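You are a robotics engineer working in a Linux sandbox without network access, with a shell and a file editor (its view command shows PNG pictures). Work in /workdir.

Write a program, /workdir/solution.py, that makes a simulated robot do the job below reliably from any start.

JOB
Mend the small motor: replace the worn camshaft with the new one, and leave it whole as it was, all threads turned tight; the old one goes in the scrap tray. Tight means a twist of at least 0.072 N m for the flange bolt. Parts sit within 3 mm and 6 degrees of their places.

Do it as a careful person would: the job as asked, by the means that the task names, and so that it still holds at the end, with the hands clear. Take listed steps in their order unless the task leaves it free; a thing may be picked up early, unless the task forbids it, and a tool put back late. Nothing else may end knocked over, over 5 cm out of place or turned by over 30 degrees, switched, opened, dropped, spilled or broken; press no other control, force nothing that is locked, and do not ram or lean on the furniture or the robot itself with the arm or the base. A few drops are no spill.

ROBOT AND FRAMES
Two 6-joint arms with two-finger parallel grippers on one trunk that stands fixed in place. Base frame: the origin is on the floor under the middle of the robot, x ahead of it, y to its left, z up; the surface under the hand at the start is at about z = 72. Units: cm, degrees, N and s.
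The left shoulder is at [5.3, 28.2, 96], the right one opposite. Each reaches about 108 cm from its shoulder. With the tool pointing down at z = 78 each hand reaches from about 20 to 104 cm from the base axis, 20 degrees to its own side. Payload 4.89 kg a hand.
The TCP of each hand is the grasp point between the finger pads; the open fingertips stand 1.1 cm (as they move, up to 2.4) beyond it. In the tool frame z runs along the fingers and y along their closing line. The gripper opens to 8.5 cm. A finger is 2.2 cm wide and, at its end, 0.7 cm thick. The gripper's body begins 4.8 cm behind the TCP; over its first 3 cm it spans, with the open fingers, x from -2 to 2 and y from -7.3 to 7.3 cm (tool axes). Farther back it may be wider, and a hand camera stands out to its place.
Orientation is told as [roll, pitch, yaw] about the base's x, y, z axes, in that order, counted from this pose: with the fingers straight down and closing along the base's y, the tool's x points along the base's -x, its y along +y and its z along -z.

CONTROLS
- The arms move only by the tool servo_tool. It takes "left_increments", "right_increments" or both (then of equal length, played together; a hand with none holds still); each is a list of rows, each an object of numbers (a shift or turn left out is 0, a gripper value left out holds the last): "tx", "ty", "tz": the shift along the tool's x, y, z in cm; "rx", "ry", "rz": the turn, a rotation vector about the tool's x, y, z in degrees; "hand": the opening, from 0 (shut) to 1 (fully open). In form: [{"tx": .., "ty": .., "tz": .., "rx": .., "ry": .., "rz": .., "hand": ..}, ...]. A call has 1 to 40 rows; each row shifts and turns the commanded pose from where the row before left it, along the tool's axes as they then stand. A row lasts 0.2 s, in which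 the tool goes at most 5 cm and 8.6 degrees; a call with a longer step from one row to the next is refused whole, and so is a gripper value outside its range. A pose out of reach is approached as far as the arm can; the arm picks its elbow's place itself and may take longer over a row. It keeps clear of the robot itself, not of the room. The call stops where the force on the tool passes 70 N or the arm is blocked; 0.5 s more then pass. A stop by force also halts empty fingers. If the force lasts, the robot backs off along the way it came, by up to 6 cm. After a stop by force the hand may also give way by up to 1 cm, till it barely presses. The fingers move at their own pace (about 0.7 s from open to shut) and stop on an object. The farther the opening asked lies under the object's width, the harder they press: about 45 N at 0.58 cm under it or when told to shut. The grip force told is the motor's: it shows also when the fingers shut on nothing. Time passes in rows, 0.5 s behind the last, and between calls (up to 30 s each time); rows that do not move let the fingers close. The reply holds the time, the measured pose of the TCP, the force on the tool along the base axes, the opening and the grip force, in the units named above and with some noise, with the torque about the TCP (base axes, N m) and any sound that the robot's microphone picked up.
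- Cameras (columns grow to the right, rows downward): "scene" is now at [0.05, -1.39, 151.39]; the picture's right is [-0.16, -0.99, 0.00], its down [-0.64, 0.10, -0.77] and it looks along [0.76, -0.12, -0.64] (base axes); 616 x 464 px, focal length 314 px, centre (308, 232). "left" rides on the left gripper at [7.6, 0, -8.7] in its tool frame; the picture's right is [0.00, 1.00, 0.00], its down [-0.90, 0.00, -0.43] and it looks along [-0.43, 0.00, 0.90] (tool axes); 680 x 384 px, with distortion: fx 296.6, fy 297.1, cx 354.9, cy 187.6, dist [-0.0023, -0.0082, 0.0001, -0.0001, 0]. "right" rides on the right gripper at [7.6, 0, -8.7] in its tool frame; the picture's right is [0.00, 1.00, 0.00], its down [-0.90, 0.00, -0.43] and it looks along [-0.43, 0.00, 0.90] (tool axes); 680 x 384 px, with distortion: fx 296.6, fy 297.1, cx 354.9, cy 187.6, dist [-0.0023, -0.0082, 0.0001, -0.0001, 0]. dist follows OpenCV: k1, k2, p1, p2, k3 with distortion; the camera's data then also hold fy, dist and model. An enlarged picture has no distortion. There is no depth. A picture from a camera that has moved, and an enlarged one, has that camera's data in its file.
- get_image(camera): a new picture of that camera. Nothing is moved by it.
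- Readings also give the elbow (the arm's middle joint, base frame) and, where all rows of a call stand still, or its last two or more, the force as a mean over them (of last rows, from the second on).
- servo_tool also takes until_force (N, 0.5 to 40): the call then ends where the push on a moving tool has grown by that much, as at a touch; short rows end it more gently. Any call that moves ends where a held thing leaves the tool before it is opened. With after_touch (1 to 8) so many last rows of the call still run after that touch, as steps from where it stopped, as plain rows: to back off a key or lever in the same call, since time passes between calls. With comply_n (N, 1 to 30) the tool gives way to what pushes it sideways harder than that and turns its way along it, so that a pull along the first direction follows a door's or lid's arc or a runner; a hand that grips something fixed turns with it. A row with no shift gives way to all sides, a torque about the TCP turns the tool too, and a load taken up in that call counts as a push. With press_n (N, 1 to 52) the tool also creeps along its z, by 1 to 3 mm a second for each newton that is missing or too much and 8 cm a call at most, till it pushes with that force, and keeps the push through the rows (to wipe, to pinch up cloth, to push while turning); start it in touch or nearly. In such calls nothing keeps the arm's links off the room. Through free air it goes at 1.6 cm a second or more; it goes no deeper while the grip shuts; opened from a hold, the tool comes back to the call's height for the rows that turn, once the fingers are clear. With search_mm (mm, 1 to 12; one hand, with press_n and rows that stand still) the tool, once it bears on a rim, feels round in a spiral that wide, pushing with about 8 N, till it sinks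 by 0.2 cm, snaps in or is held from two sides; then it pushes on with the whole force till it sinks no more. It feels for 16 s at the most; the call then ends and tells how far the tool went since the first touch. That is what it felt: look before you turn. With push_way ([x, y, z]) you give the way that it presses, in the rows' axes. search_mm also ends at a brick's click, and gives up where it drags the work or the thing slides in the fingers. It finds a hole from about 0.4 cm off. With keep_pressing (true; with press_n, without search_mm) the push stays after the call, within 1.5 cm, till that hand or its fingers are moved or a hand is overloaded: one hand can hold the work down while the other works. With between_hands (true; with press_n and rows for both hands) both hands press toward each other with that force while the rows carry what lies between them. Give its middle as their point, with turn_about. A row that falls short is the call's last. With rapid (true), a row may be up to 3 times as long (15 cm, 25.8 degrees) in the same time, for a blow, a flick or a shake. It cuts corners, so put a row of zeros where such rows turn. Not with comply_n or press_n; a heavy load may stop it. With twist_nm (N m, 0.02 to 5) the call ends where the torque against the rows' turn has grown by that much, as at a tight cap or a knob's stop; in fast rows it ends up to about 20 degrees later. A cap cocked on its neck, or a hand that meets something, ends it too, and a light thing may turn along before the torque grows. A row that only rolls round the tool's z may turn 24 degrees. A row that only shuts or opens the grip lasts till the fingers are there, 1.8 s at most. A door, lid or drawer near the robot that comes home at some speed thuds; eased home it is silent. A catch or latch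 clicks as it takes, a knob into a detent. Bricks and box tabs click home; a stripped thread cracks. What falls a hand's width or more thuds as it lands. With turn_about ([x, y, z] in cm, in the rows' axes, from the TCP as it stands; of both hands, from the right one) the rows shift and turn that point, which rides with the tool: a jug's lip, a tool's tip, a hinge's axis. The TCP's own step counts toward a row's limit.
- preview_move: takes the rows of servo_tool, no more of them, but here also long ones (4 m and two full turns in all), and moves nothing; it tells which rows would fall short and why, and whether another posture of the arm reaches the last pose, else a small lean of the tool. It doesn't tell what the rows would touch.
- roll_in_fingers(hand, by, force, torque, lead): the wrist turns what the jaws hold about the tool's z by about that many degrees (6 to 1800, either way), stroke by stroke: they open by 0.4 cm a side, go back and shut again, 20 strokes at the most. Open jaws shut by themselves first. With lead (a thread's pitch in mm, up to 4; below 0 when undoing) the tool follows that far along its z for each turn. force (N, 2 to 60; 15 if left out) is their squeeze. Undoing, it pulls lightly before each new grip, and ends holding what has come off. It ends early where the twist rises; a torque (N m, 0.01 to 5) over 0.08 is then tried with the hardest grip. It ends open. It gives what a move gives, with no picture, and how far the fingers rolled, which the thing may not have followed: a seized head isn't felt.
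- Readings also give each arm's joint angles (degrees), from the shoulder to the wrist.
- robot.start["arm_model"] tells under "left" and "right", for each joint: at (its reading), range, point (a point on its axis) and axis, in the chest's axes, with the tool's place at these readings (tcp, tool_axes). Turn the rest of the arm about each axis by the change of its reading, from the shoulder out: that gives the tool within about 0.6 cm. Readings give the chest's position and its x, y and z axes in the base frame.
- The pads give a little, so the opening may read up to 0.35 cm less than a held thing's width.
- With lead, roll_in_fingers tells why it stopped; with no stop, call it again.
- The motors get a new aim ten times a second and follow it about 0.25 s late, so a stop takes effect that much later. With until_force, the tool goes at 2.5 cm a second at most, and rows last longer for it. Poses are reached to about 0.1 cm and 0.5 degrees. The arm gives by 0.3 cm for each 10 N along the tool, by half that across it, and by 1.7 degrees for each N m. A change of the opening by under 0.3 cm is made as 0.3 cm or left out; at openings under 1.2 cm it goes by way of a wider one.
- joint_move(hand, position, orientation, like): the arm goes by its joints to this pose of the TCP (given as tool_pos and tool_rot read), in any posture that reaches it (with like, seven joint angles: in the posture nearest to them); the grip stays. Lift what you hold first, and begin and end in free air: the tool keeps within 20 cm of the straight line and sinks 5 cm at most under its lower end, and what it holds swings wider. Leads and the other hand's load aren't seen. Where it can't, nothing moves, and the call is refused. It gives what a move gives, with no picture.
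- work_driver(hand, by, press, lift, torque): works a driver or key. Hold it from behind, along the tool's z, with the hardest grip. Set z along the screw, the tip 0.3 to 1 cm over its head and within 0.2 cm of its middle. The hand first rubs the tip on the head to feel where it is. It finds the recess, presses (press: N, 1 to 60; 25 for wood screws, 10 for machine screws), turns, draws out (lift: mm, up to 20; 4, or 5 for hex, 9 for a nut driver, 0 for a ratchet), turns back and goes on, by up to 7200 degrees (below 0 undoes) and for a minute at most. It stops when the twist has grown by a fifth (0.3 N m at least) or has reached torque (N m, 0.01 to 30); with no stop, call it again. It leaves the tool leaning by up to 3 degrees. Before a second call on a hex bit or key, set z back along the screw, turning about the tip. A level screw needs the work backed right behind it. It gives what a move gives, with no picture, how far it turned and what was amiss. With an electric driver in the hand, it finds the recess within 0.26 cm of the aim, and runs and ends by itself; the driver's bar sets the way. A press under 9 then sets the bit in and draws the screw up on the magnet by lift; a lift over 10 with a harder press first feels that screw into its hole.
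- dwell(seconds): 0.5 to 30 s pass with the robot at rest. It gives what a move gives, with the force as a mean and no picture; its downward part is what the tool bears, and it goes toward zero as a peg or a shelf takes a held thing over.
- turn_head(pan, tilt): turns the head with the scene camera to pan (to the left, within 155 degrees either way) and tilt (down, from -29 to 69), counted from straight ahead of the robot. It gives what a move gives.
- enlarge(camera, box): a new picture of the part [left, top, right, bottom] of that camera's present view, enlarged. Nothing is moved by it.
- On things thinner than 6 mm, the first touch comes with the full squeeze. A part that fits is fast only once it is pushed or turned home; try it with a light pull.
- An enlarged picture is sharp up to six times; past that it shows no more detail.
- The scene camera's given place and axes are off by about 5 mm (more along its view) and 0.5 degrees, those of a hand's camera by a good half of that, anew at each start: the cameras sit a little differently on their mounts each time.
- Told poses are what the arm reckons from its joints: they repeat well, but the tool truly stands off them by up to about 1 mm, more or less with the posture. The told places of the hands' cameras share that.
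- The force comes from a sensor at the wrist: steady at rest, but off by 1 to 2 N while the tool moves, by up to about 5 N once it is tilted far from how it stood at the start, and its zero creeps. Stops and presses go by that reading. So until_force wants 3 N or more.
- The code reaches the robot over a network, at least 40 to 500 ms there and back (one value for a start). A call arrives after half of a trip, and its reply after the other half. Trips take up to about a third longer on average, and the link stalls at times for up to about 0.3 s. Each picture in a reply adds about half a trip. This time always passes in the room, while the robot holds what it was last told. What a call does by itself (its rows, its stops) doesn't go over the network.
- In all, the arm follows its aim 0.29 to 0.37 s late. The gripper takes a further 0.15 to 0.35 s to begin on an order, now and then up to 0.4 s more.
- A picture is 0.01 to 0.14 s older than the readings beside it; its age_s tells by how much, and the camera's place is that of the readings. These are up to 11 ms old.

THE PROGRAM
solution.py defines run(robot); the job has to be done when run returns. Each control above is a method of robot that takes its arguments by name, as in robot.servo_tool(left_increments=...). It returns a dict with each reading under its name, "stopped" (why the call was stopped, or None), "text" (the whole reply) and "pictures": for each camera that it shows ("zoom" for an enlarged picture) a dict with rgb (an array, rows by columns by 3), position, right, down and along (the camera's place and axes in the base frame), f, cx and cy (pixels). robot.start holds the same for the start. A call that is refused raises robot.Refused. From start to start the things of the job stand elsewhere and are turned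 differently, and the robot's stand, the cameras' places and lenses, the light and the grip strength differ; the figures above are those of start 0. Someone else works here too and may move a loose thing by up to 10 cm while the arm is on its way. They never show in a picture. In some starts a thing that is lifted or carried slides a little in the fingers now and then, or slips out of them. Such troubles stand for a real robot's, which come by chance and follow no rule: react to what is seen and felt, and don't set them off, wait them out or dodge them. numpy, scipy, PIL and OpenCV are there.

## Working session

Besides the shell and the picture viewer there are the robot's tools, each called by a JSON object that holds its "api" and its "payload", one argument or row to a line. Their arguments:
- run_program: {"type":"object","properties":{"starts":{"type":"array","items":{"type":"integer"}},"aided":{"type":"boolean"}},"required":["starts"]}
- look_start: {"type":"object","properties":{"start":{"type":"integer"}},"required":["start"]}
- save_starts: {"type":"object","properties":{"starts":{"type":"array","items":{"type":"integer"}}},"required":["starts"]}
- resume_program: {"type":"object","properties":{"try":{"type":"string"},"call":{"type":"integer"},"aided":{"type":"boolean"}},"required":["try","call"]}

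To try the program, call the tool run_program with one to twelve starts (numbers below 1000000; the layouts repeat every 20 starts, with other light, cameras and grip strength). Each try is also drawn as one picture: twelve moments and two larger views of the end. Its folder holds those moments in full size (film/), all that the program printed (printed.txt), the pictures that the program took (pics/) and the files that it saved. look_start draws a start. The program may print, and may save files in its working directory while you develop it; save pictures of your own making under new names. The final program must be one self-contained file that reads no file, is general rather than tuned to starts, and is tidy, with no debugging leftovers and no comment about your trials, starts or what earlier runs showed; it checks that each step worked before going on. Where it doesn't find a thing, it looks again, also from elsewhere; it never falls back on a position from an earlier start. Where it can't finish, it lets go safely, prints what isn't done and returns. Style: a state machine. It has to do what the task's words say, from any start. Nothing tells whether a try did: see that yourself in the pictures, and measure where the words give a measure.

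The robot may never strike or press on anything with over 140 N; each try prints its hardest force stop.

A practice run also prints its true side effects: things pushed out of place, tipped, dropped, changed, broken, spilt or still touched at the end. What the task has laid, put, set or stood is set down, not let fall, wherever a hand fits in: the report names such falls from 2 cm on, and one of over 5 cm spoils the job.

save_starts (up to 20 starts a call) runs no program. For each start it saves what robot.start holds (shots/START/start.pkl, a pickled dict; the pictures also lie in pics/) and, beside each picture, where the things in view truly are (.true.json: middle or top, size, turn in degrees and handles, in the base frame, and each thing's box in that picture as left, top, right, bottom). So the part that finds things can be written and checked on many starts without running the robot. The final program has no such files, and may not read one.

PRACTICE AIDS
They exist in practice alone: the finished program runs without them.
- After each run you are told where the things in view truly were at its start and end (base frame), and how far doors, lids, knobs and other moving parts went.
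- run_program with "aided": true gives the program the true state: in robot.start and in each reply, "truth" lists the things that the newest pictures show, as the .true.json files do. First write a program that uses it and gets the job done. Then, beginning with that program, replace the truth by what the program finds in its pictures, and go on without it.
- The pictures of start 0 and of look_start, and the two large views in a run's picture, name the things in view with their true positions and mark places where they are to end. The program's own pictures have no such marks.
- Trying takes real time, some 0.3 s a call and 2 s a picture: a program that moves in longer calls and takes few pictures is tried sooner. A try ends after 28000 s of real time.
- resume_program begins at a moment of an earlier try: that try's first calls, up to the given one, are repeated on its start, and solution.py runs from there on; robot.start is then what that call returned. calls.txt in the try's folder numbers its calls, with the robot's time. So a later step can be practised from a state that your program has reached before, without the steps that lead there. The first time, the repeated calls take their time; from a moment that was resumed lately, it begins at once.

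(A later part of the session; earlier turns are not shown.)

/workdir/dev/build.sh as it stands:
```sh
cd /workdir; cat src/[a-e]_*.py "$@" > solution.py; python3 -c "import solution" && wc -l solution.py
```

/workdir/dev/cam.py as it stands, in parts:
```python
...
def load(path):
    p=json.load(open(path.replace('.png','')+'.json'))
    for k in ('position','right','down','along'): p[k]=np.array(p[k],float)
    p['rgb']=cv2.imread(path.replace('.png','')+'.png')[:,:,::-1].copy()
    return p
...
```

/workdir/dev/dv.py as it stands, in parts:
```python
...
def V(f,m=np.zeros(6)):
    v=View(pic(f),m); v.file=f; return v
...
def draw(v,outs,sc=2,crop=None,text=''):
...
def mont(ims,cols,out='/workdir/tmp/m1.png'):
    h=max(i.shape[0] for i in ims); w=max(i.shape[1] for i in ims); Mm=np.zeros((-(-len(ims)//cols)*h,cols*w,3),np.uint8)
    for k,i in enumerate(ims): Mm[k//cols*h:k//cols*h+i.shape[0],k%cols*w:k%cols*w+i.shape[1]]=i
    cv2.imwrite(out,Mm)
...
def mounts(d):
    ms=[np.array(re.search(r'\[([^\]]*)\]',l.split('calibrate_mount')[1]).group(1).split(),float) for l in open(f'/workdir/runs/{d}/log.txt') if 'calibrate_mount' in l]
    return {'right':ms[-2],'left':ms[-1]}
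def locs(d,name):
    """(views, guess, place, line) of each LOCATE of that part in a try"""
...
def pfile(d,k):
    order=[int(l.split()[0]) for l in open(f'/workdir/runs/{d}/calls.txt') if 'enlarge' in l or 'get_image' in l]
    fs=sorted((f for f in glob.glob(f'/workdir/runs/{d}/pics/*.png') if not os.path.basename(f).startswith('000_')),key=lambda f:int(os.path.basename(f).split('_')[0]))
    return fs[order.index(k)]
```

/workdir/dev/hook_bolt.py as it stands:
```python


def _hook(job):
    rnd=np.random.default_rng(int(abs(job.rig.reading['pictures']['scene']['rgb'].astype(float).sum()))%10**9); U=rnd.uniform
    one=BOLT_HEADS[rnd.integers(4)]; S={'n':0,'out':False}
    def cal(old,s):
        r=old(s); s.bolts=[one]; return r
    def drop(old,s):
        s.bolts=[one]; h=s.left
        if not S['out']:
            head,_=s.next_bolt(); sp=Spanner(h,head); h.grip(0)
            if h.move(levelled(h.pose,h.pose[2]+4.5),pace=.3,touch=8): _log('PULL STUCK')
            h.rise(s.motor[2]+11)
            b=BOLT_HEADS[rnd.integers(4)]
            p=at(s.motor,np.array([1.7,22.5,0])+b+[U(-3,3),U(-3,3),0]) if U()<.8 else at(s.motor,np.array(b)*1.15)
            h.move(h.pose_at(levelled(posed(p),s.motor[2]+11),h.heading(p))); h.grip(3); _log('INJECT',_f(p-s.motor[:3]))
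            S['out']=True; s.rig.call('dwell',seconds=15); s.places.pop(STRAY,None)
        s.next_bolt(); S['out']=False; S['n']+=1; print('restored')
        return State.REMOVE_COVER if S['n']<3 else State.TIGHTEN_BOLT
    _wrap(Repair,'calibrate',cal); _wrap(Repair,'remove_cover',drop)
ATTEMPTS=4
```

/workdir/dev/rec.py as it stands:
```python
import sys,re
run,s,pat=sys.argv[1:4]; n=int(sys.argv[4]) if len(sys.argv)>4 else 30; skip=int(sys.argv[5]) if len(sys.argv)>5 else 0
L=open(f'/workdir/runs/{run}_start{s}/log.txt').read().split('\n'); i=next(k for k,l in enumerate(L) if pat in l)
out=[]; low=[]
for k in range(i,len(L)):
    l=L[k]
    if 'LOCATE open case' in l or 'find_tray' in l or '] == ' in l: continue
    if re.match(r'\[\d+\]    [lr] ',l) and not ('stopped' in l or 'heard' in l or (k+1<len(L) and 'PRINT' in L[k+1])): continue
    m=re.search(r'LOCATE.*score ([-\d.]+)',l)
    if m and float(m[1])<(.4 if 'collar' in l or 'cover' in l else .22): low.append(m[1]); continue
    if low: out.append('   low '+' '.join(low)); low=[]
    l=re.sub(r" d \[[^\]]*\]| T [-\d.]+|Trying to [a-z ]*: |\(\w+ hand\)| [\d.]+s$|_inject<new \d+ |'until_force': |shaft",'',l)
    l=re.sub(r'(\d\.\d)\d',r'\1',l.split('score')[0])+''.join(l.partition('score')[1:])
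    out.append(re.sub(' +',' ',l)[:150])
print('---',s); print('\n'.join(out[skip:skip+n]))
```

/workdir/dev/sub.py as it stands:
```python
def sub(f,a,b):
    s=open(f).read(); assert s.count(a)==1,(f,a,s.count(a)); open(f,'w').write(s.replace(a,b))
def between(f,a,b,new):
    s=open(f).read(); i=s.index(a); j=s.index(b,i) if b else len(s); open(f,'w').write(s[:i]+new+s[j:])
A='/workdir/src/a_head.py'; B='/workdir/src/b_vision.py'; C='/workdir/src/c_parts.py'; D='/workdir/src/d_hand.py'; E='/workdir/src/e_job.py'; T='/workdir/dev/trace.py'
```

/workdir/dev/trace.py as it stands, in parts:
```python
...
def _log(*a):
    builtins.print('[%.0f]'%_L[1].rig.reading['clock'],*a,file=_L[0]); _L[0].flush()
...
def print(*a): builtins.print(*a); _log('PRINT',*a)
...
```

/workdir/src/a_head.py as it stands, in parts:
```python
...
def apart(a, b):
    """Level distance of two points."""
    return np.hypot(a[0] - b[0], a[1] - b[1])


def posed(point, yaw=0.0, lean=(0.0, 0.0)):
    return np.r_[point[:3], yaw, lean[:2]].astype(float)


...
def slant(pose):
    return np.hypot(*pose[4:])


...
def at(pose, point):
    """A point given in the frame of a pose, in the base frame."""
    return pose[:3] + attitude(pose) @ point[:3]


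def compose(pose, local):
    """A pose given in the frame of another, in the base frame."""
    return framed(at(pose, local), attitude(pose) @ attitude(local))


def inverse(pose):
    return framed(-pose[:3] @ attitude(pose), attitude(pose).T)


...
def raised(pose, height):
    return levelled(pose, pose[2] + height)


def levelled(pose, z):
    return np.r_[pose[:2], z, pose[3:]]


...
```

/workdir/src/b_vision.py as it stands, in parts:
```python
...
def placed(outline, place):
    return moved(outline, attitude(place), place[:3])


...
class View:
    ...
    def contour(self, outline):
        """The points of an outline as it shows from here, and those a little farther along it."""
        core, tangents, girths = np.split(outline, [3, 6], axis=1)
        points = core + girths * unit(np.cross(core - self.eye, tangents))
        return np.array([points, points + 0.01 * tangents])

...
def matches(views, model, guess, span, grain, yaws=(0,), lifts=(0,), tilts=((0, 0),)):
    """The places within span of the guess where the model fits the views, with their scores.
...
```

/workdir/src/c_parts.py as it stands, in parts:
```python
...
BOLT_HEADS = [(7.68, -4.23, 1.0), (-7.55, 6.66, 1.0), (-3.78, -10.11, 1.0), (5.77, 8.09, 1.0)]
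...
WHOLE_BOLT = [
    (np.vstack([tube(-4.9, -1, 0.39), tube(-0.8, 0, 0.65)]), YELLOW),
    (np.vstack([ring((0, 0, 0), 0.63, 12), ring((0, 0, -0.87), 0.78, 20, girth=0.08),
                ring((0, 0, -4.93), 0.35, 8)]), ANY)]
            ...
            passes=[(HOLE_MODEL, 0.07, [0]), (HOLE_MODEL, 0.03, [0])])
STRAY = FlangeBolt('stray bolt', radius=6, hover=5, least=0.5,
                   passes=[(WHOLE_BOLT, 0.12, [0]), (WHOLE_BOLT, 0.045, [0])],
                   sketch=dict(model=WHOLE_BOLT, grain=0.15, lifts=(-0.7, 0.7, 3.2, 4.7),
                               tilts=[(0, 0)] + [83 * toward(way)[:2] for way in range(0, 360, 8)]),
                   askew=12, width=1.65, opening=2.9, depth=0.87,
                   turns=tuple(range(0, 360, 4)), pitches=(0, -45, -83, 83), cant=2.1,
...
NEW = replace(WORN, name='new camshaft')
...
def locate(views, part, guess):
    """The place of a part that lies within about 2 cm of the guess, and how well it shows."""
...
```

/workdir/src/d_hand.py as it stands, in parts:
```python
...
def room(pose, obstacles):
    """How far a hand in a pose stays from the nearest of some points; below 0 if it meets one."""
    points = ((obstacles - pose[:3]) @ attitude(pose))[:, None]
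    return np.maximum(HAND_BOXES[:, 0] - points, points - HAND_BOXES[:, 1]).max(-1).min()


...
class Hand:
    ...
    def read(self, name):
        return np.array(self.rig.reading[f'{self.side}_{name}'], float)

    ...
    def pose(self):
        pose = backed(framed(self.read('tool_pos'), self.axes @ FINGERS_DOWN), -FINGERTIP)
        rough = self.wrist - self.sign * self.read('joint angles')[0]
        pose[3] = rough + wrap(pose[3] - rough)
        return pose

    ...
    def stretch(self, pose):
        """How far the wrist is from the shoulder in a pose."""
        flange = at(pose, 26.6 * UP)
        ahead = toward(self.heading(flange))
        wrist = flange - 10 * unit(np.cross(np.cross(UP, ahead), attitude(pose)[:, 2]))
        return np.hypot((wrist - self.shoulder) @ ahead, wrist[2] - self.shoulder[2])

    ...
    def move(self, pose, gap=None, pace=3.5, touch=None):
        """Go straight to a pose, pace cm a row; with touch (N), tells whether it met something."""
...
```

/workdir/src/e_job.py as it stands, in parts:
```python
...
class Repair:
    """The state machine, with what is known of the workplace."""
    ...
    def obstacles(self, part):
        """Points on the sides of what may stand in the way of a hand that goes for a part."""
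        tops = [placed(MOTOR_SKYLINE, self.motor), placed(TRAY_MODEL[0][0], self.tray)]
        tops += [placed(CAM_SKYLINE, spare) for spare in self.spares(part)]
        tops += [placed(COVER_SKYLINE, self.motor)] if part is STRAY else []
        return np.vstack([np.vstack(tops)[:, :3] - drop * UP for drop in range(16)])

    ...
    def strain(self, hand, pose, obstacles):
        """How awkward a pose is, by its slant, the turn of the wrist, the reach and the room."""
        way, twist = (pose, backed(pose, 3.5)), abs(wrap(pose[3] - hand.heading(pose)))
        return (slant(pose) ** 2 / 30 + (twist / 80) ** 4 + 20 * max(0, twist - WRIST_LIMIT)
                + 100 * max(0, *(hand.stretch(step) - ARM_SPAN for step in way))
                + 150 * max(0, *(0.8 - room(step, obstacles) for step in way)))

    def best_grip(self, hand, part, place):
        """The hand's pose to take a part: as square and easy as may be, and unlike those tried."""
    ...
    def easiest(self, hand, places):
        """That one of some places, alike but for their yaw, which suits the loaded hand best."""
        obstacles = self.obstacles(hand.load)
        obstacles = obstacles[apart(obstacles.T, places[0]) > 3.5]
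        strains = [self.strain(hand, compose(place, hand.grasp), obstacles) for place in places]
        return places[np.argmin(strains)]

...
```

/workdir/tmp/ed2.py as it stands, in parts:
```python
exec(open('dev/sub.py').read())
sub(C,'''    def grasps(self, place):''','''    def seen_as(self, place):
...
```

View /workdir/tmp/m1.png

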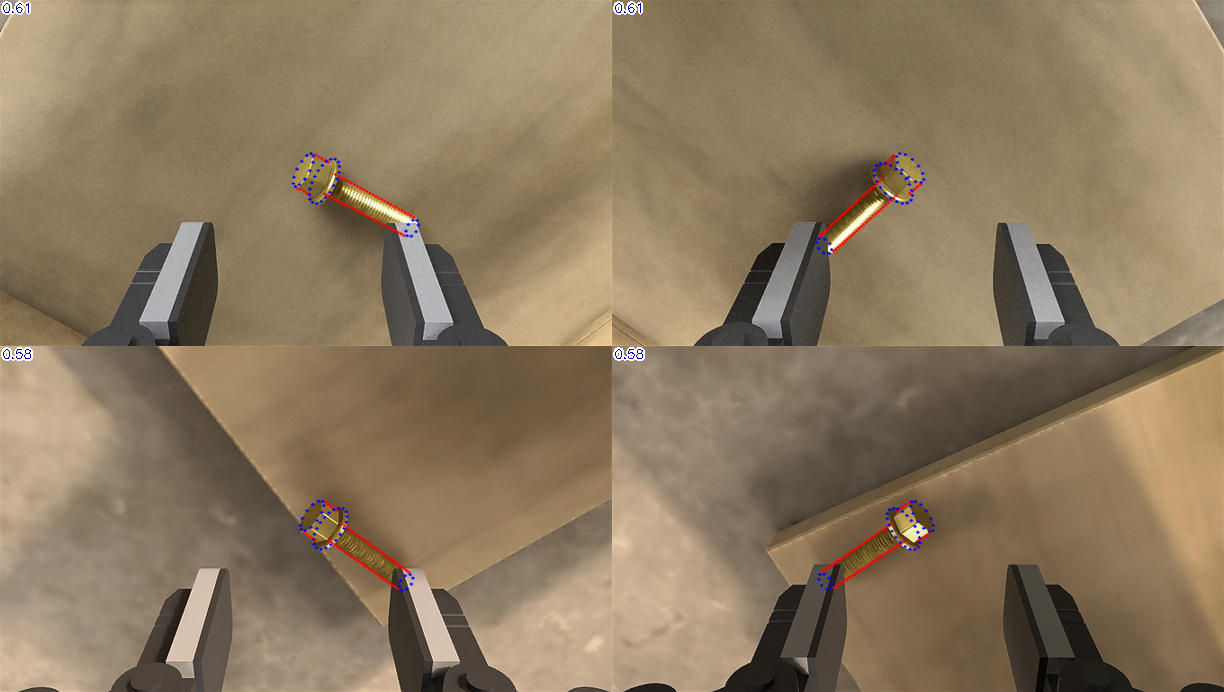

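```bash
cd /workdir; python3 - <<'X'
exec(open('dev/sub.py').read())
sub(C,"radius=6, hover=5, least=0.5,","radius=6, hover=9, least=0.47,")
sub('dev/hook_bolt.py',"            if h.move(levelled(h.pose,h.pose[2]+4.5),pace=.3,touch=8): _log('PULL STUCK')\n","            h.move(levelled(h.pose,h.pose[2]+4.5),pace=.5)\n")
sub('dev/hook_bolt.py',"if U()<.8","if U()<.7")
X
cat > tmp/t10.py <<'E'
import glob,pickle
for f in sorted(glob.glob('/workdir/src/[a-e]_*.py')): exec(open(f).read())
class R: start=pickle.load(open('/workdir/shots/0/start.pkl','rb')); Refused=KeyError
j=Repair(R()); h=j.left; np.set_printoptions(precision=1,suppress=True)
for sh in ((0,0),(-5,-5),(-10,5)):
    j.motor=posed([80.3+sh[0],6+sh[1],87.6]); j.tray=posed([91.5+sh[0],-23.2+sh[1],76.7]); j.places[NEW]=[j.cam_seat]
    pl=posed(at(j.motor,np.array([0,20,-13.15])),0,(-83,0)); g=j.best_grip(h,STRAY,pl); h.load=STRAY; h.grasp=compose(inverse(pl),g); print('grip',g,slant(h.grasp))
    for b in BOLT_HEADS:
        hole=levelled(posed(at(j.motor,b)),87.6); s=j.easiest(h,[posed(raised(hole,2.4),y) for y in STRAY.turns]); p=compose(s,h.grasp)
        ob=j.obstacles(STRAY); ob=ob[apart(ob.T,hole)>3.5]
        print('  ',p,'strain %.0f room %.1f stretch %.1f carry %.1f'%(j.strain(h,p,ob),room(p,ob),h.stretch(p),h.stretch(levelled(p,98.3))))
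E
python3 tmp/t10.py; sh dev/build.sh dev/trace.py dev/hook_bolt.py
```

```text
grip [ 80.3  24.4  74.3  89.1 -38.   -1.5] 45.000000000000014
   [ 87.9   1.7  88.4  48.   33.4 -30.1] strain 68 room 1.1 stretch 77.8 carry 79.6
   [ 72.7  12.7  88.4 -12.   -9.4 -44. ] strain 68 room 1.5 stretch 46.0 carry 47.9
   [ 76.5  -4.1  88.4 -24.  -18.3 -41.1] strain 68 room 1.6 stretch 57.4 carry 59.0
   [ 86.   14.1  88.4 -12.   -9.4 -44. ] strain 68 room 1.0 stretch 57.8 carry 59.4
grip [ 75.3  19.4  74.3  89.1 -38.   -1.5] 45.000000000000014
   [ 82.9  -3.3  88.4  48.   33.4 -30.1] strain 68 room 1.1 stretch 77.2 carry 79.1
   [ 67.7   7.7  88.4 -20.  -15.4 -42.3] strain 68 room 1.9 stretch 43.5 carry 45.5
   [ 71.5  -9.1  88.4 -28.  -21.1 -39.7] strain 68 room 1.7 stretch 56.3 carry 57.9
   [ 81.    9.1  88.4 -16.  -12.4 -43.3] strain 68 room 1.1 stretch 55.0 carry 56.6
grip [ 70.3  29.4  74.3  89.1 -38.   -1.5] 45.000000000000014
   [ 77.9   6.7  88.4  48.   33.4 -30.1] strain 68 room 1.1 stretch 66.8 carry 68.9
   [ 62.7  17.7  88.4 -12.   -9.4 -44. ] strain 68 room 1.5 stretch 34.5 carry 37.0
   [ 66.5   0.9  88.4 -24.  -18.3 -41.1] strain 68 room 1.6 stretch 46.2 carry 48.1
   [ 76.   19.1  88.4 -12.   -9.4 -44. ] strain 68 room 1.0 stretch 46.4 carry 48.4
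1423 solution.py
```

{"api": "run_program", "payload": {
  "starts": [60,61,62,63,74,75,79,64],
  "aided": true
}}

```text
start 60: the program ran to its end; ended at 1077 s after 432 calls; force stops 0; side effects: none; picture: runs/022_start60/film.png
truly, at the start (base frame, cm): new camshaft middle [75.5, -17.5, 78.7], turned 10.0 degrees; side cover middle [80.4, 5.0, 87.4], turned -90.0 degrees; flange bolt middle [72.8, 12.7, 86.1], turned -90.0 degrees; flange bolt middle [76.5, -4.1, 86.1], turned -90.0 degrees; flange bolt middle [86.1, 14.1, 86.1], turned -90.0 degrees; scrap tray top [91.5, -23.2, 73.9], turned -90.0 degrees; small motor middle [81.5, 2.4, 82.7], turned -90.0 degrees
truly, at the end (base frame, cm): new camshaft middle [75.5, -17.5, 78.7], turned 10.0 degrees; side cover middle [80.4, 5.0, 87.4], turned -90.0 degrees; flange bolt middle [72.8, 12.7, 86.1], turned -90.0 degrees; flange bolt middle [76.5, -4.1, 86.1], turned -90.0 degrees; flange bolt middle [88.0, 1.8, 86.1], turned -90.0 degrees; flange bolt middle [86.1, 14.1, 86.1], turned 94.0 degrees; scrap tray top [91.5, -23.2, 73.9], turned -90.0 degrees
restored
restored
restored
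The motor is mended.

start 61: the program ran to its end; ended at 442 s after 214 calls; force stops 0; side effects: none; picture: runs/022_start61/film.png
truly, at the start (base frame, cm): new camshaft middle [65.5, -12.5, 78.7], turned 10.0 degrees; side cover middle [70.4, 10.0, 87.4], turned -90.0 degrees; flange bolt middle [62.8, 17.6, 86.1], turned -90.0 degrees; flange bolt middle [66.5, 0.9, 86.1], turned -90.0 degrees; flange bolt middle [78.0, 6.8, 86.1], turned -90.0 degrees; flange bolt middle [76.1, 19.1, 86.1], turned -90.0 degrees; scrap tray top [81.5, -18.2, 73.9], turned -90.0 degrees; small motor middle [71.5, 7.4, 82.7], turned -90.0 degrees; wire brush middle [74.0, -35.0, 74.0], turned -6.0 degrees; scrap tray middle [81.5, -18.2, 75.1], turned -90.0 degrees; engine board middle [76.5, 8.0, 74.4], turned -90.0 degrees
truly, at the end (base frame, cm): new camshaft middle [65.5, -12.5, 78.7], turned 10.0 degrees; side cover middle [70.4, 10.0, 87.4], turned -90.0 degrees; flange bolt middle [62.8, 17.7, 86.1], turned -90.0 degrees; flange bolt middle [66.5, 0.9, 86.1], turned -90.0 degrees; flange bolt middle [78.0, 6.8, 86.1], turned -90.0 degrees; flange bolt middle [69.1, 20.7, 75.9], turned 113.0 degrees; scrap tray top [81.5, -18.2, 73.9], turned -90.0 degrees; wire brush middle [74.0, -35.0, 74.0], turned -6.0 degrees; scrubbing brush middle [83.7, -48.0, 76.2], turned 5.0 degrees; small motor middle [71.5, 7.4, 82.7], turned -90.0 degrees; rubber mallet middle [58.0, -66.0, 74.9], turned -2.0 degrees
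Trying to take off the cover: the stray bolt is no longer where it was.
Trying to take off the cover: the stray bolt is no longer where it was.
Trying to take off the cover: the stray bolt is no longer where it was.
Trying to take off the cover: the stray bolt is no longer where it was.
Not done: take off the cover; take off the thrust collar; lay the worn camshaft in the scrap tray; fit the new camshaft; put the thrust collar back; put the cover back; tighten the bolts.

start 62: the program ran to its end; ended at 1686 s after 709 calls; force stops 0; side effects: none; picture: runs/022_start62/film.png
truly, at the start (base frame, cm): new camshaft middle [70.5, -17.5, 78.7], turned 10.0 degrees; side cover middle [75.4, 5.0, 87.4], turned -90.0 degrees; flange bolt middle [67.8, 12.6, 86.1], turned -90.0 degrees; flange bolt middle [71.5, -4.1, 86.1], turned -90.0 degrees; flange bolt middle [83.0, 1.8, 86.1], turned -90.0 degrees; flange bolt middle [81.1, 14.1, 86.1], turned -90.0 degrees; scrap tray top [86.5, -23.2, 73.9], turned -90.0 degrees; wire brush middle [79.0, -40.0, 74.0], turned -6.0 degrees; scrap tray middle [86.5, -23.2, 75.1], turned -90.0 degrees; small motor middle [76.5, 2.4, 82.7], turned -90.0 degrees
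truly, at the end (base frame, cm): new camshaft middle [70.5, -17.5, 78.7], turned 10.0 degrees; side cover middle [75.4, 5.0, 87.4], turned -90.0 degrees; flange bolt middle [55.0, -14.0, 72.7], turned -38.0 degrees; flange bolt middle [71.5, -4.1, 86.1], turned -90.0 degrees; flange bolt middle [83.0, 1.8, 86.1], turned -90.0 degrees; flange bolt middle [81.1, 14.0, 86.1], turned -90.0 degrees; scrap tray top [86.5, -23.2, 73.9], turned -90.0 degrees; wire brush middle [79.0, -40.0, 74.0], turned -6.0 degrees
restored
Trying to take off the cover: the stray bolt is not to be found.
Not done: take off the cover; take off the thrust collar; lay the worn camshaft in the scrap tray; fit the new camshaft; put the thrust collar back; put the cover back; tighten the bolts.

start 63: the program ran to its end; ended at 933 s after 399 calls; force stops 0; side effects: none; picture: runs/022_start63/film.png
truly, at the start (base frame, cm): new camshaft middle [70.5, -17.5, 78.7], turned 10.0 degrees; side cover middle [75.4, 5.0, 87.4], turned -90.0 degrees; flange bolt middle [67.8, 12.6, 86.1], turned -90.0 degrees; flange bolt middle [71.5, -4.1, 86.1], turned -90.0 degrees; flange bolt middle [83.0, 1.8, 86.1], turned -90.0 degrees; flange bolt middle [81.1, 14.1, 86.1], turned -90.0 degrees; scrap tray top [86.5, -23.2, 73.9], turned -90.0 degrees; small motor middle [76.5, 2.4, 82.7], turned -90.0 degrees; wire brush middle [79.0, -40.0, 74.0], turned -6.0 degrees; engine board middle [81.5, 3.0, 74.4], turned -90.0 degrees; scrubbing brush middle [88.7, -53.0, 76.2], turned 5.0 degrees; scrap tray middle [86.5, -23.2, 75.1], turned -90.0 degrees
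truly, at the end (base frame, cm): new camshaft middle [70.5, -17.5, 78.7], turned 10.0 degrees; side cover middle [75.4, 5.0, 87.4], turned -90.0 degrees; flange bolt middle [67.8, 12.7, 86.1], turned -85.0 degrees; flange bolt middle [71.5, -4.1, 86.1], turned -90.0 degrees; flange bolt middle [83.0, 1.8, 86.1], turned -90.0 degrees; flange bolt middle [81.1, 14.1, 86.1], turned -90.0 degrees; scrap tray top [86.5, -23.2, 73.9], turned -90.0 degrees; wire brush middle [79.0, -40.0, 74.0], turned -6.0 degrees
restored
restored
restored
The motor is mended.

start 74: the program ran to its end; ended at 810 s after 386 calls; force stops 0; side effects: none; picture: runs/022_start74/film.png
truly, at the start (base frame, cm): new camshaft middle [75.5, -17.5, 78.7], turned 10.0 degrees; side cover middle [80.4, 5.0, 87.4], turned -90.0 degrees; flange bolt middle [72.8, 12.6, 86.1], turned -90.0 degrees; flange bolt middle [88.0, 1.8, 86.1], turned -90.0 degrees; flange bolt middle [86.1, 14.1, 86.1], turned -90.0 degrees; scrap tray top [91.5, -23.2, 73.9], turned -90.0 degrees; small motor middle [81.5, 2.4, 82.7], turned -90.0 degrees
truly, at the end (base frame, cm): new camshaft middle [75.5, -17.5, 78.7], turned 10.0 degrees; side cover middle [80.4, 5.0, 87.4], turned -90.0 degrees; flange bolt middle [76.5, -4.1, 86.1], turned -90.0 degrees; flange bolt middle [83.1, 39.3, 73.7], turned 57.0 degrees; flange bolt middle [86.1, 14.0, 86.1], turned -90.0 degrees; scrap tray top [91.5, -23.2, 73.9], turned -90.0 degrees
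Trying to take off the cover: something is in the way of the left hand.
Trying to take off the cover: something is in the way of the left hand.
Trying to take off the cover: something is in the way of the left hand.
Trying to take off the cover: something is in the way of the left hand.
Not done: take off the cover; take off the thrust collar; lay the worn camshaft in the scrap tray; fit the new camshaft; put the thrust collar back; put the cover back; tighten the bolts.

start 75: the program ran to its end; ended at 1028 s after 463 calls; force stops 0; side effects: none; picture: runs/022_start75/film.png
truly, at the start (base frame, cm): new camshaft middle [70.5, -22.5, 78.7], turned 10.0 degrees; side cover middle [75.4, 0.0, 87.4], turned -90.0 degrees; flange bolt middle [67.8, 7.6, 86.1], turned -90.0 degrees; flange bolt middle [71.5, -9.1, 86.1], turned -90.0 degrees; flange bolt middle [83.0, -3.2, 86.1], turned -90.0 degrees; flange bolt middle [81.1, 9.1, 86.1], turned -90.0 degrees; scrap tray top [86.5, -28.2, 73.9], turned -90.0 degrees; small motor middle [76.5, -2.6, 82.7], turned -90.0 degrees
truly, at the end (base frame, cm): new camshaft middle [70.5, -22.5, 78.7], turned 10.0 degrees; side cover middle [75.4, 0.0, 87.4], turned -90.0 degrees; flange bolt middle [67.8, 7.7, 86.1], turned -90.0 degrees; flange bolt middle [71.5, -9.1, 86.1], turned -90.0 degrees; flange bolt middle [83.0, -3.2, 86.1], turned -90.0 degrees; flange bolt middle [81.1, 9.1, 86.1], turned 9.0 degrees; scrap tray top [86.5, -28.2, 73.9], turned -90.0 degrees; wire brush middle [79.0, -45.0, 74.0], turned -6.0 degrees
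restored
restored
restored
The motor is mended.

start 79: the program ran to its end; ended at 2409 s after 1102 calls; force stops 0; side effects: cc bolt1 on the floor; picture: runs/022_start79/film.png
truly, at the start (base frame, cm): new camshaft middle [65.5, -22.5, 78.7], turned 10.0 degrees; side cover middle [70.4, 0.0, 87.4], turned -90.0 degrees; flange bolt middle [62.8, 7.7, 86.1], turned -90.0 degrees; flange bolt middle [66.5, -9.1, 86.1], turned -90.0 degrees; flange bolt middle [78.0, -3.2, 86.1], turned -90.0 degrees; flange bolt middle [76.1, 9.1, 86.1], turned -90.0 degrees; scrap tray top [81.5, -28.2, 73.9], turned -90.0 degrees; small motor middle [71.5, -2.6, 82.7], turned -90.0 degrees; wire brush middle [74.0, -45.0, 74.0], turned -6.0 degrees; engine board middle [76.5, -2.0, 74.4], turned -90.0 degrees
truly, at the end (base frame, cm): new camshaft middle [65.5, -22.5, 78.7], turned 10.0 degrees; side cover middle [70.4, 0.0, 87.4], turned -90.0 degrees; flange bolt middle [66.5, -9.1, 86.1], turned -90.0 degrees; flange bolt middle [78.0, -3.2, 86.1], turned -90.0 degrees; flange bolt middle [76.1, 9.1, 86.1], turned -90.0 degrees; scrap tray top [81.5, -28.2, 73.9], turned -90.0 degrees; wire brush middle [74.0, -45.0, 74.0], turned -6.0 degrees; scrap tray middle [81.5, -28.2, 75.1], turned -90.0 degrees
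Trying to take off the cover: the left hand was stopped: stopped in row 4 (left hand): the arm was blocked; the commanded pose is now the measured one.
Trying to take off the cover: the stray bolt is not to be found.
Not done: take off the cover; take off the thrust collar; lay the worn camshaft in the scrap tray; fit the new camshaft; put the thrust collar back; put the cover back; tighten the bolts.

start 64: the program ran to its end; ended at 470 s after 222 calls; force stops 0; side effects: none; picture: runs/022_start64/film.png
truly, at the start (base frame, cm): new camshaft middle [70.5, -17.5, 78.7], turned 10.0 degrees; side cover middle [75.4, 5.0, 87.4], turned -90.0 degrees; flange bolt middle [67.8, 12.6, 86.1], turned -90.0 degrees; flange bolt middle [71.5, -4.1, 86.1], turned -90.0 degrees; flange bolt middle [83.0, 1.8, 86.1], turned -90.0 degrees; flange bolt middle [81.1, 14.1, 86.1], turned -90.0 degrees; scrap tray top [86.5, -23.2, 73.9], turned -90.0 degrees; wire brush middle [79.0, -40.0, 74.0], turned -6.0 degrees; small motor middle [76.5, 2.4, 82.7], turned -90.0 degrees; scrap tray middle [86.5, -23.2, 75.1], turned -90.0 degrees; scrubbing brush middle [88.7, -53.0, 76.2], turned 5.0 degrees; engine board middle [81.5, 3.0, 74.4], turned -90.0 degrees
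truly, at the end (base frame, cm): new camshaft middle [70.5, -17.5, 78.7], turned 10.0 degrees; side cover middle [75.4, 5.0, 87.4], turned -90.0 degrees; flange bolt middle [67.8, 12.6, 86.1], turned -90.0 degrees; flange bolt middle [71.5, -4.1, 86.1], turned -90.0 degrees; flange bolt middle [83.0, 1.8, 86.1], turned -90.0 degrees; flange bolt middle [82.2, 41.6, 72.7], turned -153.0 degrees; scrap tray top [86.5, -23.2, 73.9], turned -90.0 degrees; wire brush middle [79.0, -40.0, 74.0], turned -6.0 degrees
Trying to take off the cover: something is in the way of the left hand.
Trying to take off the cover: something is in the way of the left hand.
Trying to take off the cover: something is in the way of the left hand.
Trying to take off the cover: something is in the way of the left hand.
Not done: take off the cover; take off the thrust collar; lay the worn camshaft in the scrap tray; fit the new camshaft; put the thrust collar back; put the cover back; tighten the bolts.
```

```bash
cd /workdir; f(){ python3 dev/rec.py 022 $1 INJECT 400 | grep -v "LOCATE bolt\|low \|stray.*score 0.[123]" | sed -n "$2"; }; f 61 '1,11p'; f 74 '1,12p'; f 64 '1,14p'; f 79 '1,8p'; grep -B3 "arm was blocked" runs/022_start79/log.txt | head -4 | cut -c1-150; grep "INJECT" runs/022_start62/log.txt; grep -h "feel_in<\|<feel_in" runs/022_start*/log.txt | grep -c search_mm
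```

```text
--- 61
[181] INJECT [-1.2 9.6 1]
[245] LOCATE stray bolt [69.0 20.6 78.4 -6.4 0 0] score 0.77 err[-0.08 -0.07 0.1 0.52] tilt 0
[256] LOCATE stray bolt [69.0 20.6 78.3 -6.6 0 0] score 0.65 err[-0.07 -0.08 0.04 0.33] tilt 0
[256] GRIP [69 20.7 76.7 -86.7 -44.9 -2.6] pitch -45 room 0.9 stretch 50.6
[272] SEARCH take [69.0 20.6 78.3 -6.6 0 0] score 0.26 
[272] PRINT the stray bolt is no longer where it was.
[309] LOCATE stray bolt [69 20.6 78.4 -6.5 0 0] score 0.65 err[-0.1 -0.07 0.07 0.44] tilt 0
[309] GRIP [69 20.7 76.8 -86.6 -44.9 -2.7] pitch -45 room 0.9 stretch 50.5
[325] SEARCH take [69.0 20.6 78.4 -6.5 0 0] score 0.27 
[325] PRINT the stray bolt is no longer where it was.
--- 74
[177] INJECT [4.9 31.5 1]
[596] LOCATE stray bolt [83.2 41.8 72.9 0.0 -106.0 8.5] score 0.68 err[-0.09 0.16 -0.11 3.04] tilt 117
[613] LOCATE stray bolt [83.2 41.6 72.6 0.0 -113.8 8.6] score 0.74 err[-0.07 0.11 -0.06 3.04] tilt 117
[624] LOCATE stray bolt [83.2 41.6 72.6 0.0 -114.1 8.6] score 0.73 err[-0.07 0.11 -0.05 3.04] tilt 117
[624] GRIP [83.1 40.1 72.9 85.9 -31.5 0.7] pitch -83 room 6.1 stretch 67.4
[633] l move<approach 14 [83.0 41.2 75.2] [86 -31.9 0.4] F [0.1 -0.4 -1.4] gap 2.9 {8} stopped in row 14 : force
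[633] PRINT something is in the way of the left hand.
[680] LOCATE stray bolt [83.2 41.6 72.6 0.0 -113.8 9.0] score 0.73 err[-0.07 0.1 -0.03 3.04] tilt 117
[680] GRIP [83.1 40.2 73.4 85.1 -69.1 4.2] pitch -45 room 7.9 stretch 74.8
[688] l move<approach 15 [83.2 42.3 79.3] [85.3 -69.1 3.9] F [0.2 -1.4 -1.3] gap 2.9 {8} stopped in row 7 : force
[688] PRINT something is in the way of the left hand.
--- 64
[193] INJECT [5.3 32.7 1]
[256] LOCATE stray bolt [83.3 38.7 73.0 -0.0 76.3 32.5] score 0.54 err[0.23 -0.64 0.05 -27.09] tilt 83
[273] LOCATE stray bolt [83.6 38.4 72.1 -0.0 89.4 40.6] score 0.56 err[0.39 -0.94 -0.17 -27.09] tilt 83
[284] LOCATE stray bolt [83.5 38.4 72.0 -0.0 90.9 40.7] score 0.55 err[0.36 -0.92 -0.2 -27.09] tilt 83
[284] GRIP [82.9 39.9 72.4 -65.2 50.5 21] pitch -45 room 7.0 stretch 78.8
[295] l move<approach 15 [83.5 38.2 74.4] [-65.6 50.8 21.2] F [0.5 1.7 1.2] gap 2.9 {8} stopped in row 15 : force
[295] PRINT something is in the way of the left hand.
[337] LOCATE stray bolt [83.5 38.4 72.0 -0.0 90.8 40.9] score 0.55 err[0.36 -0.92 -0.21 -27.09] tilt 83
[337] GRIP [82.9 39.9 71.9 -65.8 15.9 5.3] pitch -83 room 8.7 stretch 68.9
[350] SEARCH take [83.6 38.3 72.0 -0.0 90.8 40.9] score 0.58 
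[351] l move<approach 5 [83.1 39.3 73.7] [-65.9 15.7 5.4] F [-0.1 0.9 1.6] gap 2.8 {5} stopped in row 3 : force
[351] PRINT something is in the way of the left hand.
[392] LOCATE stray bolt [83.5 38.4 72.0 -0.0 91.4 41.3] score 0.55 err[0.37 -0.91 -0.23 -27.09] tilt 83
--- 79
[189] INJECT [-8.6 7.6 1.1]
[1280] l move<travel 16 [90.6 50.1 98.0] [-29.4 0.1 -0] F [-0.3 -0.3 0.9] gap 4.2 the left wrist leant on something, up to 46 N | hardest press of bas
[1280] PRINT the left hand was stopped: stopped in row 4 : the arm was blocked; the commanded pose is now the measured one.
[1739] LOCATE stray bolt [80.9 51.3 75.9 -0.0 -0.3 -83] score 0.43 err[7.28 42.21 -10.47 29.91] tilt 0
[2402] LOCATE stray bolt [84.4 42.6 74 29.4 0 0] score 0.41 err[8.35 33.55 -14.55 -0.55] tilt 0
[2402] PRINT the stray bolt is not to be found.
[2409] l move<send_home 13 [54.9 38.0 104.0] [0.1 0.2 0] F [1 -1.6 -0.3] gap 4.1 hardest press of base, trunk or arm so far: 46 N | stops so far: 1
[1277]    l move<travel 24 [91.66 50.22 98.23] [-35.4 0.2 -0.1] F [-0.6 -1.1 0.9] T -0.02 gap 4.24  the left wrist leant on something, up to 53 N | ha
[1278]    l look<two_views 2 [91.68 50.24 98.23] [-35.4 0.2 -0.2] F [-0.6 -1 0.8] T -0.02 gap 4.24  the left wrist leant on something, up to 41 N | ha
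[1280]    l move<travel 16 [90.68 50.14 98.04] [-29.4 0.1 -0] F [-0.3 -0.3 0.9] T -0.02 gap 4.24  the left wrist leant on something, up to 46 N | hard
[1280] PRINT Trying to take off the cover: the left hand was stopped: stopped in row 4 (left hand): the arm was blocked; the commanded pose is now the
[199] INJECT [-5.55 31.22 1]
[410] INJECT [-4.34 -11.63 1.15]
1
```

```bash
cd /workdir; grep -l "leant" runs/*/log.txt; grep -h "leant" runs/*/log.txt | cut -c1-70,90-140 | head -12; grep -B6 -m1 "leant" runs/022_start79/log.txt | cut -c1-130; python3 - <<'E'
exec(open('/workdir/dev/dv.py').read())
d='022_start79'
calls=[(float(l.split()[1]),int(l.split()[0]),l.split()[3]) for l in open(f'/workdir/runs/{d}/calls.txt') if 'get_image' in l]
ks=[k for t,k,n in calls if t<1277][-3:]
mont([cv2.imread(pfile(d,k)) for k in ks]+[cv2.resize(cv2.imread('/workdir/runs/022_start79/pics/000_scene.png'),(510,384))],2)
E
```

```text
runs/010_start2/log.txt
runs/010_start3/log.txt
runs/022_start79/log.txt
[878]    r move<travel 8 [85.46 25.01 79.5] [-17.3 16.2 -25.2] F [0.2 p 3.65  the right forearm leant on something, up to
[879]    r look<inspect 2 [85.46 25.02 79.51] [-17.3 16.2 -25.2] F [0.p 3.65  the right forearm leant on something, up to
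[883]    r move<travel 16 [85.6 24.94 79.54] [82.6 16.1 -25.6] F [0.6 3.65  the right forearm leant on something, up to 6
[884]    r look<inspect 2 [85.6 24.93 79.54] [82.6 16.1 -25.6] F [0.4  3.65  the right forearm leant on something, up to 
[979]    r move<travel 8 [85.41 24.93 79.33] [-17.5 15.9 -25] F [0.8 13.6  the right forearm leant on something, up to 31
[980]    r look<inspect 2 [85.41 24.94 79.32] [-17.4 15.9 -25] F [1 1.6  the right forearm leant on something, up to 33 N
[984]    r move<travel 16 [85.59 25.22 79.35] [75.8 16.1 -24.9] F [0.4ap 3.6  the right forearm leant on something, up to
[1056]    r move<travel 8 [85.44 25.05 79.39] [-17.3 16.3 -25.2] F [1 .65  the right forearm leant on something, up to 38
[1057]    r look<inspect 2 [85.45 25.06 79.39] [-17.3 16.3 -25.2] F [0gap 3.65  the right forearm leant on something, up 
[1061]    r move<travel 16 [85.56 25.17 79.53] [83.1 16.6 -25.7] F [0.gap 3.65  the right forearm leant on something, up 
[1062]    r look<inspect 2 [85.56 25.17 79.53] [83.1 16.6 -25.7] F [0.gap 3.65  the right forearm leant on something, up 
[1394]    r look<inspect 2 [85.19 26.12 79.82] [38.1 16.8 -25.2] F [-09 gap 3.63  the right forearm leant on something, u
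[1259]    l look<two_views 2 [85.33 42.29 98.08] [-39.7 -0.1 0.1] F [-0.3 -0.2 0.8] T -0.02 gap 4.24  
[1263]    l move<travel 16 [85.48 42.29 98.06] [59.6 -0.1 -0.1] F [-1 -0.8 0.6] T -0.02 gap 4.24  
[1264]    l look<two_views 2 [85.48 42.29 98.07] [59.5 -0.1 -0.1] F [-0.8 -0.6 0.6] T -0.03 gap 4.24  
[1264] LOCATE stray bolt [86.22 42.78 75.33 -35.56 0 0] d [1.71 -0.22 0.9 -35.47 0 0] score 0.33 err[10.12 33.68 -13.22 -5.56] til
[1269]    l move<travel 12 [83.57 34.55 100.12] [126.5 0.1 0.1] F [-0.3 -0.1 0.8] T 0.0 gap 8.53  
[1270]    l look<overlook 2 [83.58 34.56 100.11] [126.5 0.1 0.1] F [-0.4 -0.1 0.7] T -0.01 gap 8.53  
[1277]    l move<travel 24 [91.66 50.22 98.23] [-35.4 0.2 -0.1] F [-0.6 -1.1 0.9] T -0.02 gap 4.24  the left wrist leant on someth
```

View /workdir/tmp/m1.png

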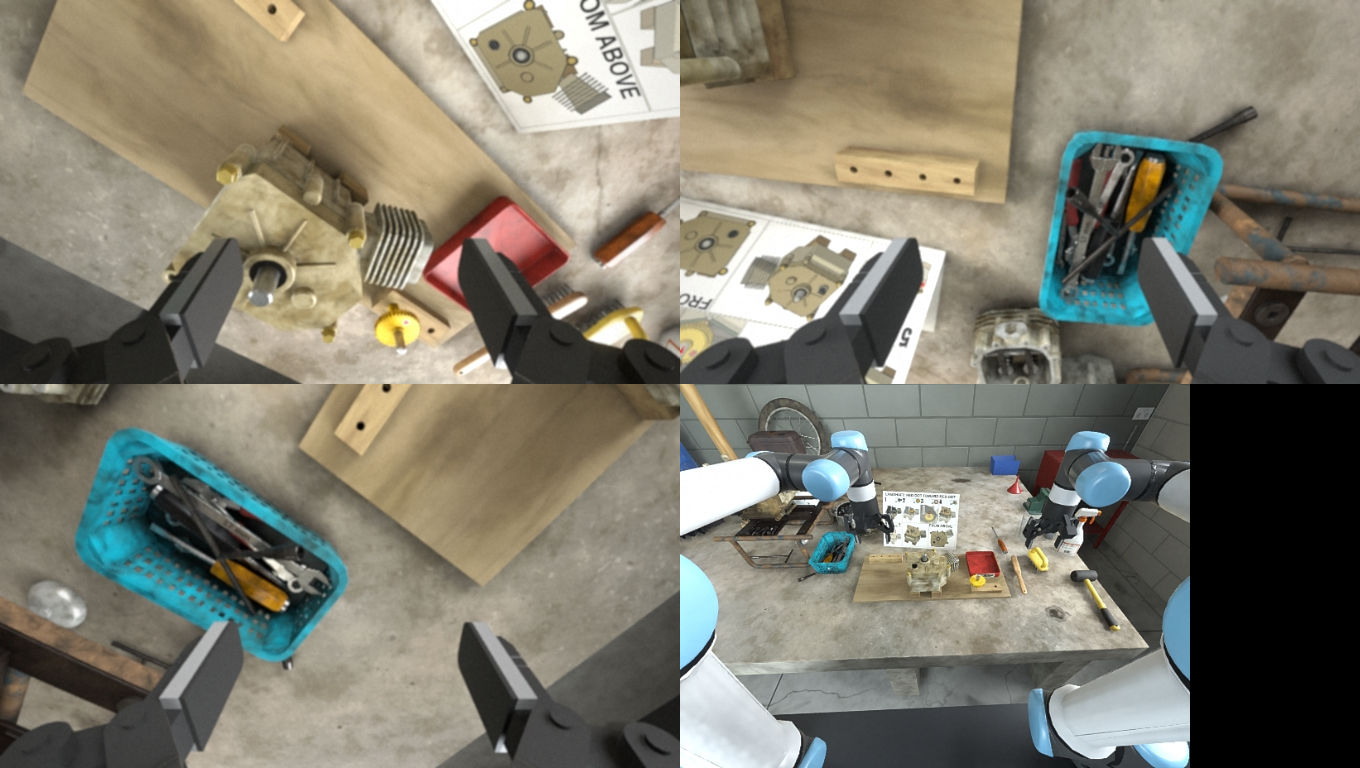

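```bash
cd /workdir; cat > tmp/t11.py <<'E'
exec(open('/workdir/dev/dv.py').read())
d='022_start62'; m=mounts(d)['left']
calls=[(float(l.split()[1]),int(l.split()[0])) for l in open(f'/workdir/runs/{d}/calls.txt') if 'get_image' in l]
for l in open(f'/workdir/runs/{d}/log.txt'):
    if 'look<overlook' in l:
        t=float(l[1:l.index(']')]); p=np.array(re.findall(r'\[([^\]]*)\]',l)[1].split(),float)
        if t>410: print(t,p)
        if t>410 and apart(p,(55,-14))<12:
            v=V(pfile(d,[k for tt,k in calls if tt<t+1.5][-1]),m)
            for q,s in islice(matches([v],guess=posed([54.3,-10.9,73.7]),span=14,**STRAY.sketch),5): print('    ',q,round(s,2))
E
python3 tmp/t11.py; grep "LOCATE stray" runs/022_start62/log.txt | grep "\[5[2-8]\.[0-9]* -1" | cut -c1-150
```

```text
468.0 [ 65.56  24.19 100.06]
515.0 [ 69.79  21.31 100.  ]
566.0 [70.25 26.44 99.92]
614.0 [ 47.44  24.18 100.01]
669.0 [51.7  21.2  99.96]
721.0 [52.22 26.42 99.97]
768.0 [65.67  7.   99.97]
804.0 [69.05  2.99 99.99]
857.0 [70.71  7.95 99.92]
930.0 [ 65.5   41.28 100.19]
974.0 [70.48 39.78 99.99]
999.0 [69.39 44.79 99.97]
1017.0 [ 83.59  24.25 100.14]
1051.0 [87.76 21.4  99.95]
1091.0 [ 88.21  26.5  100.04]
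1140.0 [ 47.78   7.3  100.19]
1208.0 [ 50.69   2.92 100.01]
1260.0 [52.97  7.62 99.98]
1312.0 [ 47.58  41.1  100.01]
1345.0 [52.68 39.97 99.93]
1384.0 [ 51.07  44.9  100.03]
1430.0 [83.63  6.81 99.9 ]
1476.0 [87.16  3.15 99.95]
1501.0 [88.66  8.07 99.97]
1552.0 [ 83.79  41.42 100.06]
1598.0 [88.41 39.65 99.94]
1650.0 [87.51 44.81 99.98]
[900] LOCATE stray bolt [55.77 -10.74 73.09 0.02 -81.26 16.91] d [0.06 0.23 0.09 0 -0.07 -0.34] score 0.48 err[0.28 0.88 0.09 -21.98] tilt 83 1.1s
[920] LOCATE stray bolt [55.71 -11.06 72.92 0.02 -80.96 18.3] d [-0.06 -0.32 -0.17 0 0.3 1.39] score 0.45 err[0.17 0.57 -0.07 -21.98] tilt 83 1.0s
[1154] LOCATE stray bolt [55.5 -10.71 73.1 0.02 -82.36 10.32] d [-0.37 -0.34 0.1 0 -1.17 -6.93] score 0.45 err[0.19 0.87 0.1 -21.98] tilt 83 1.0s
[1174] LOCATE stray bolt [55.37 -10.94 73.11 0.02 -82.56 8.49] d [-0.13 -0.23 0.01 0 -0.21 -1.84] score 0.43 err[0.12 0.64 0.11 -21.98] tilt 83 0.9s
[1272] LOCATE stray bolt [55.67 -10.87 73 0.02 -81.73 14.45] d [-0.2 -0.64 -0.01 0 -0.55 -2.8] score 0.49 err[0.24 0.74 -0 -21.98] tilt 83 0.9s
[1291] LOCATE stray bolt [55.47 -10.96 73.08 0.02 -82.25 11.13] d [-0.19 -0.1 0.08 0 -0.52 -3.32] score 0.44 err[0.15 0.63 0.08 -21.98] tilt 83 0.9s
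```

```bash
cd /workdir; cat > tmp/t9.py <<'E'
exec(open('/workdir/dev/dv.py').read())
ims=[]
for s,t in ((62,'[920]'),(64,'[273]')):
    for vs,g,p0,l in locs(f'022_start{s}','stray bolt'):
        if l.startswith(t):
            p,sc=locate(vs,STRAY,g); ims+=[draw(v,[v.contour(placed(o,p))[0] for o,_ in WHOLE_BOLT],crop=320,text='%.2f'%sc) for v in vs]; break
mont(ims,4)
E
python3 tmp/t9.py
```

```text
(no output)
```

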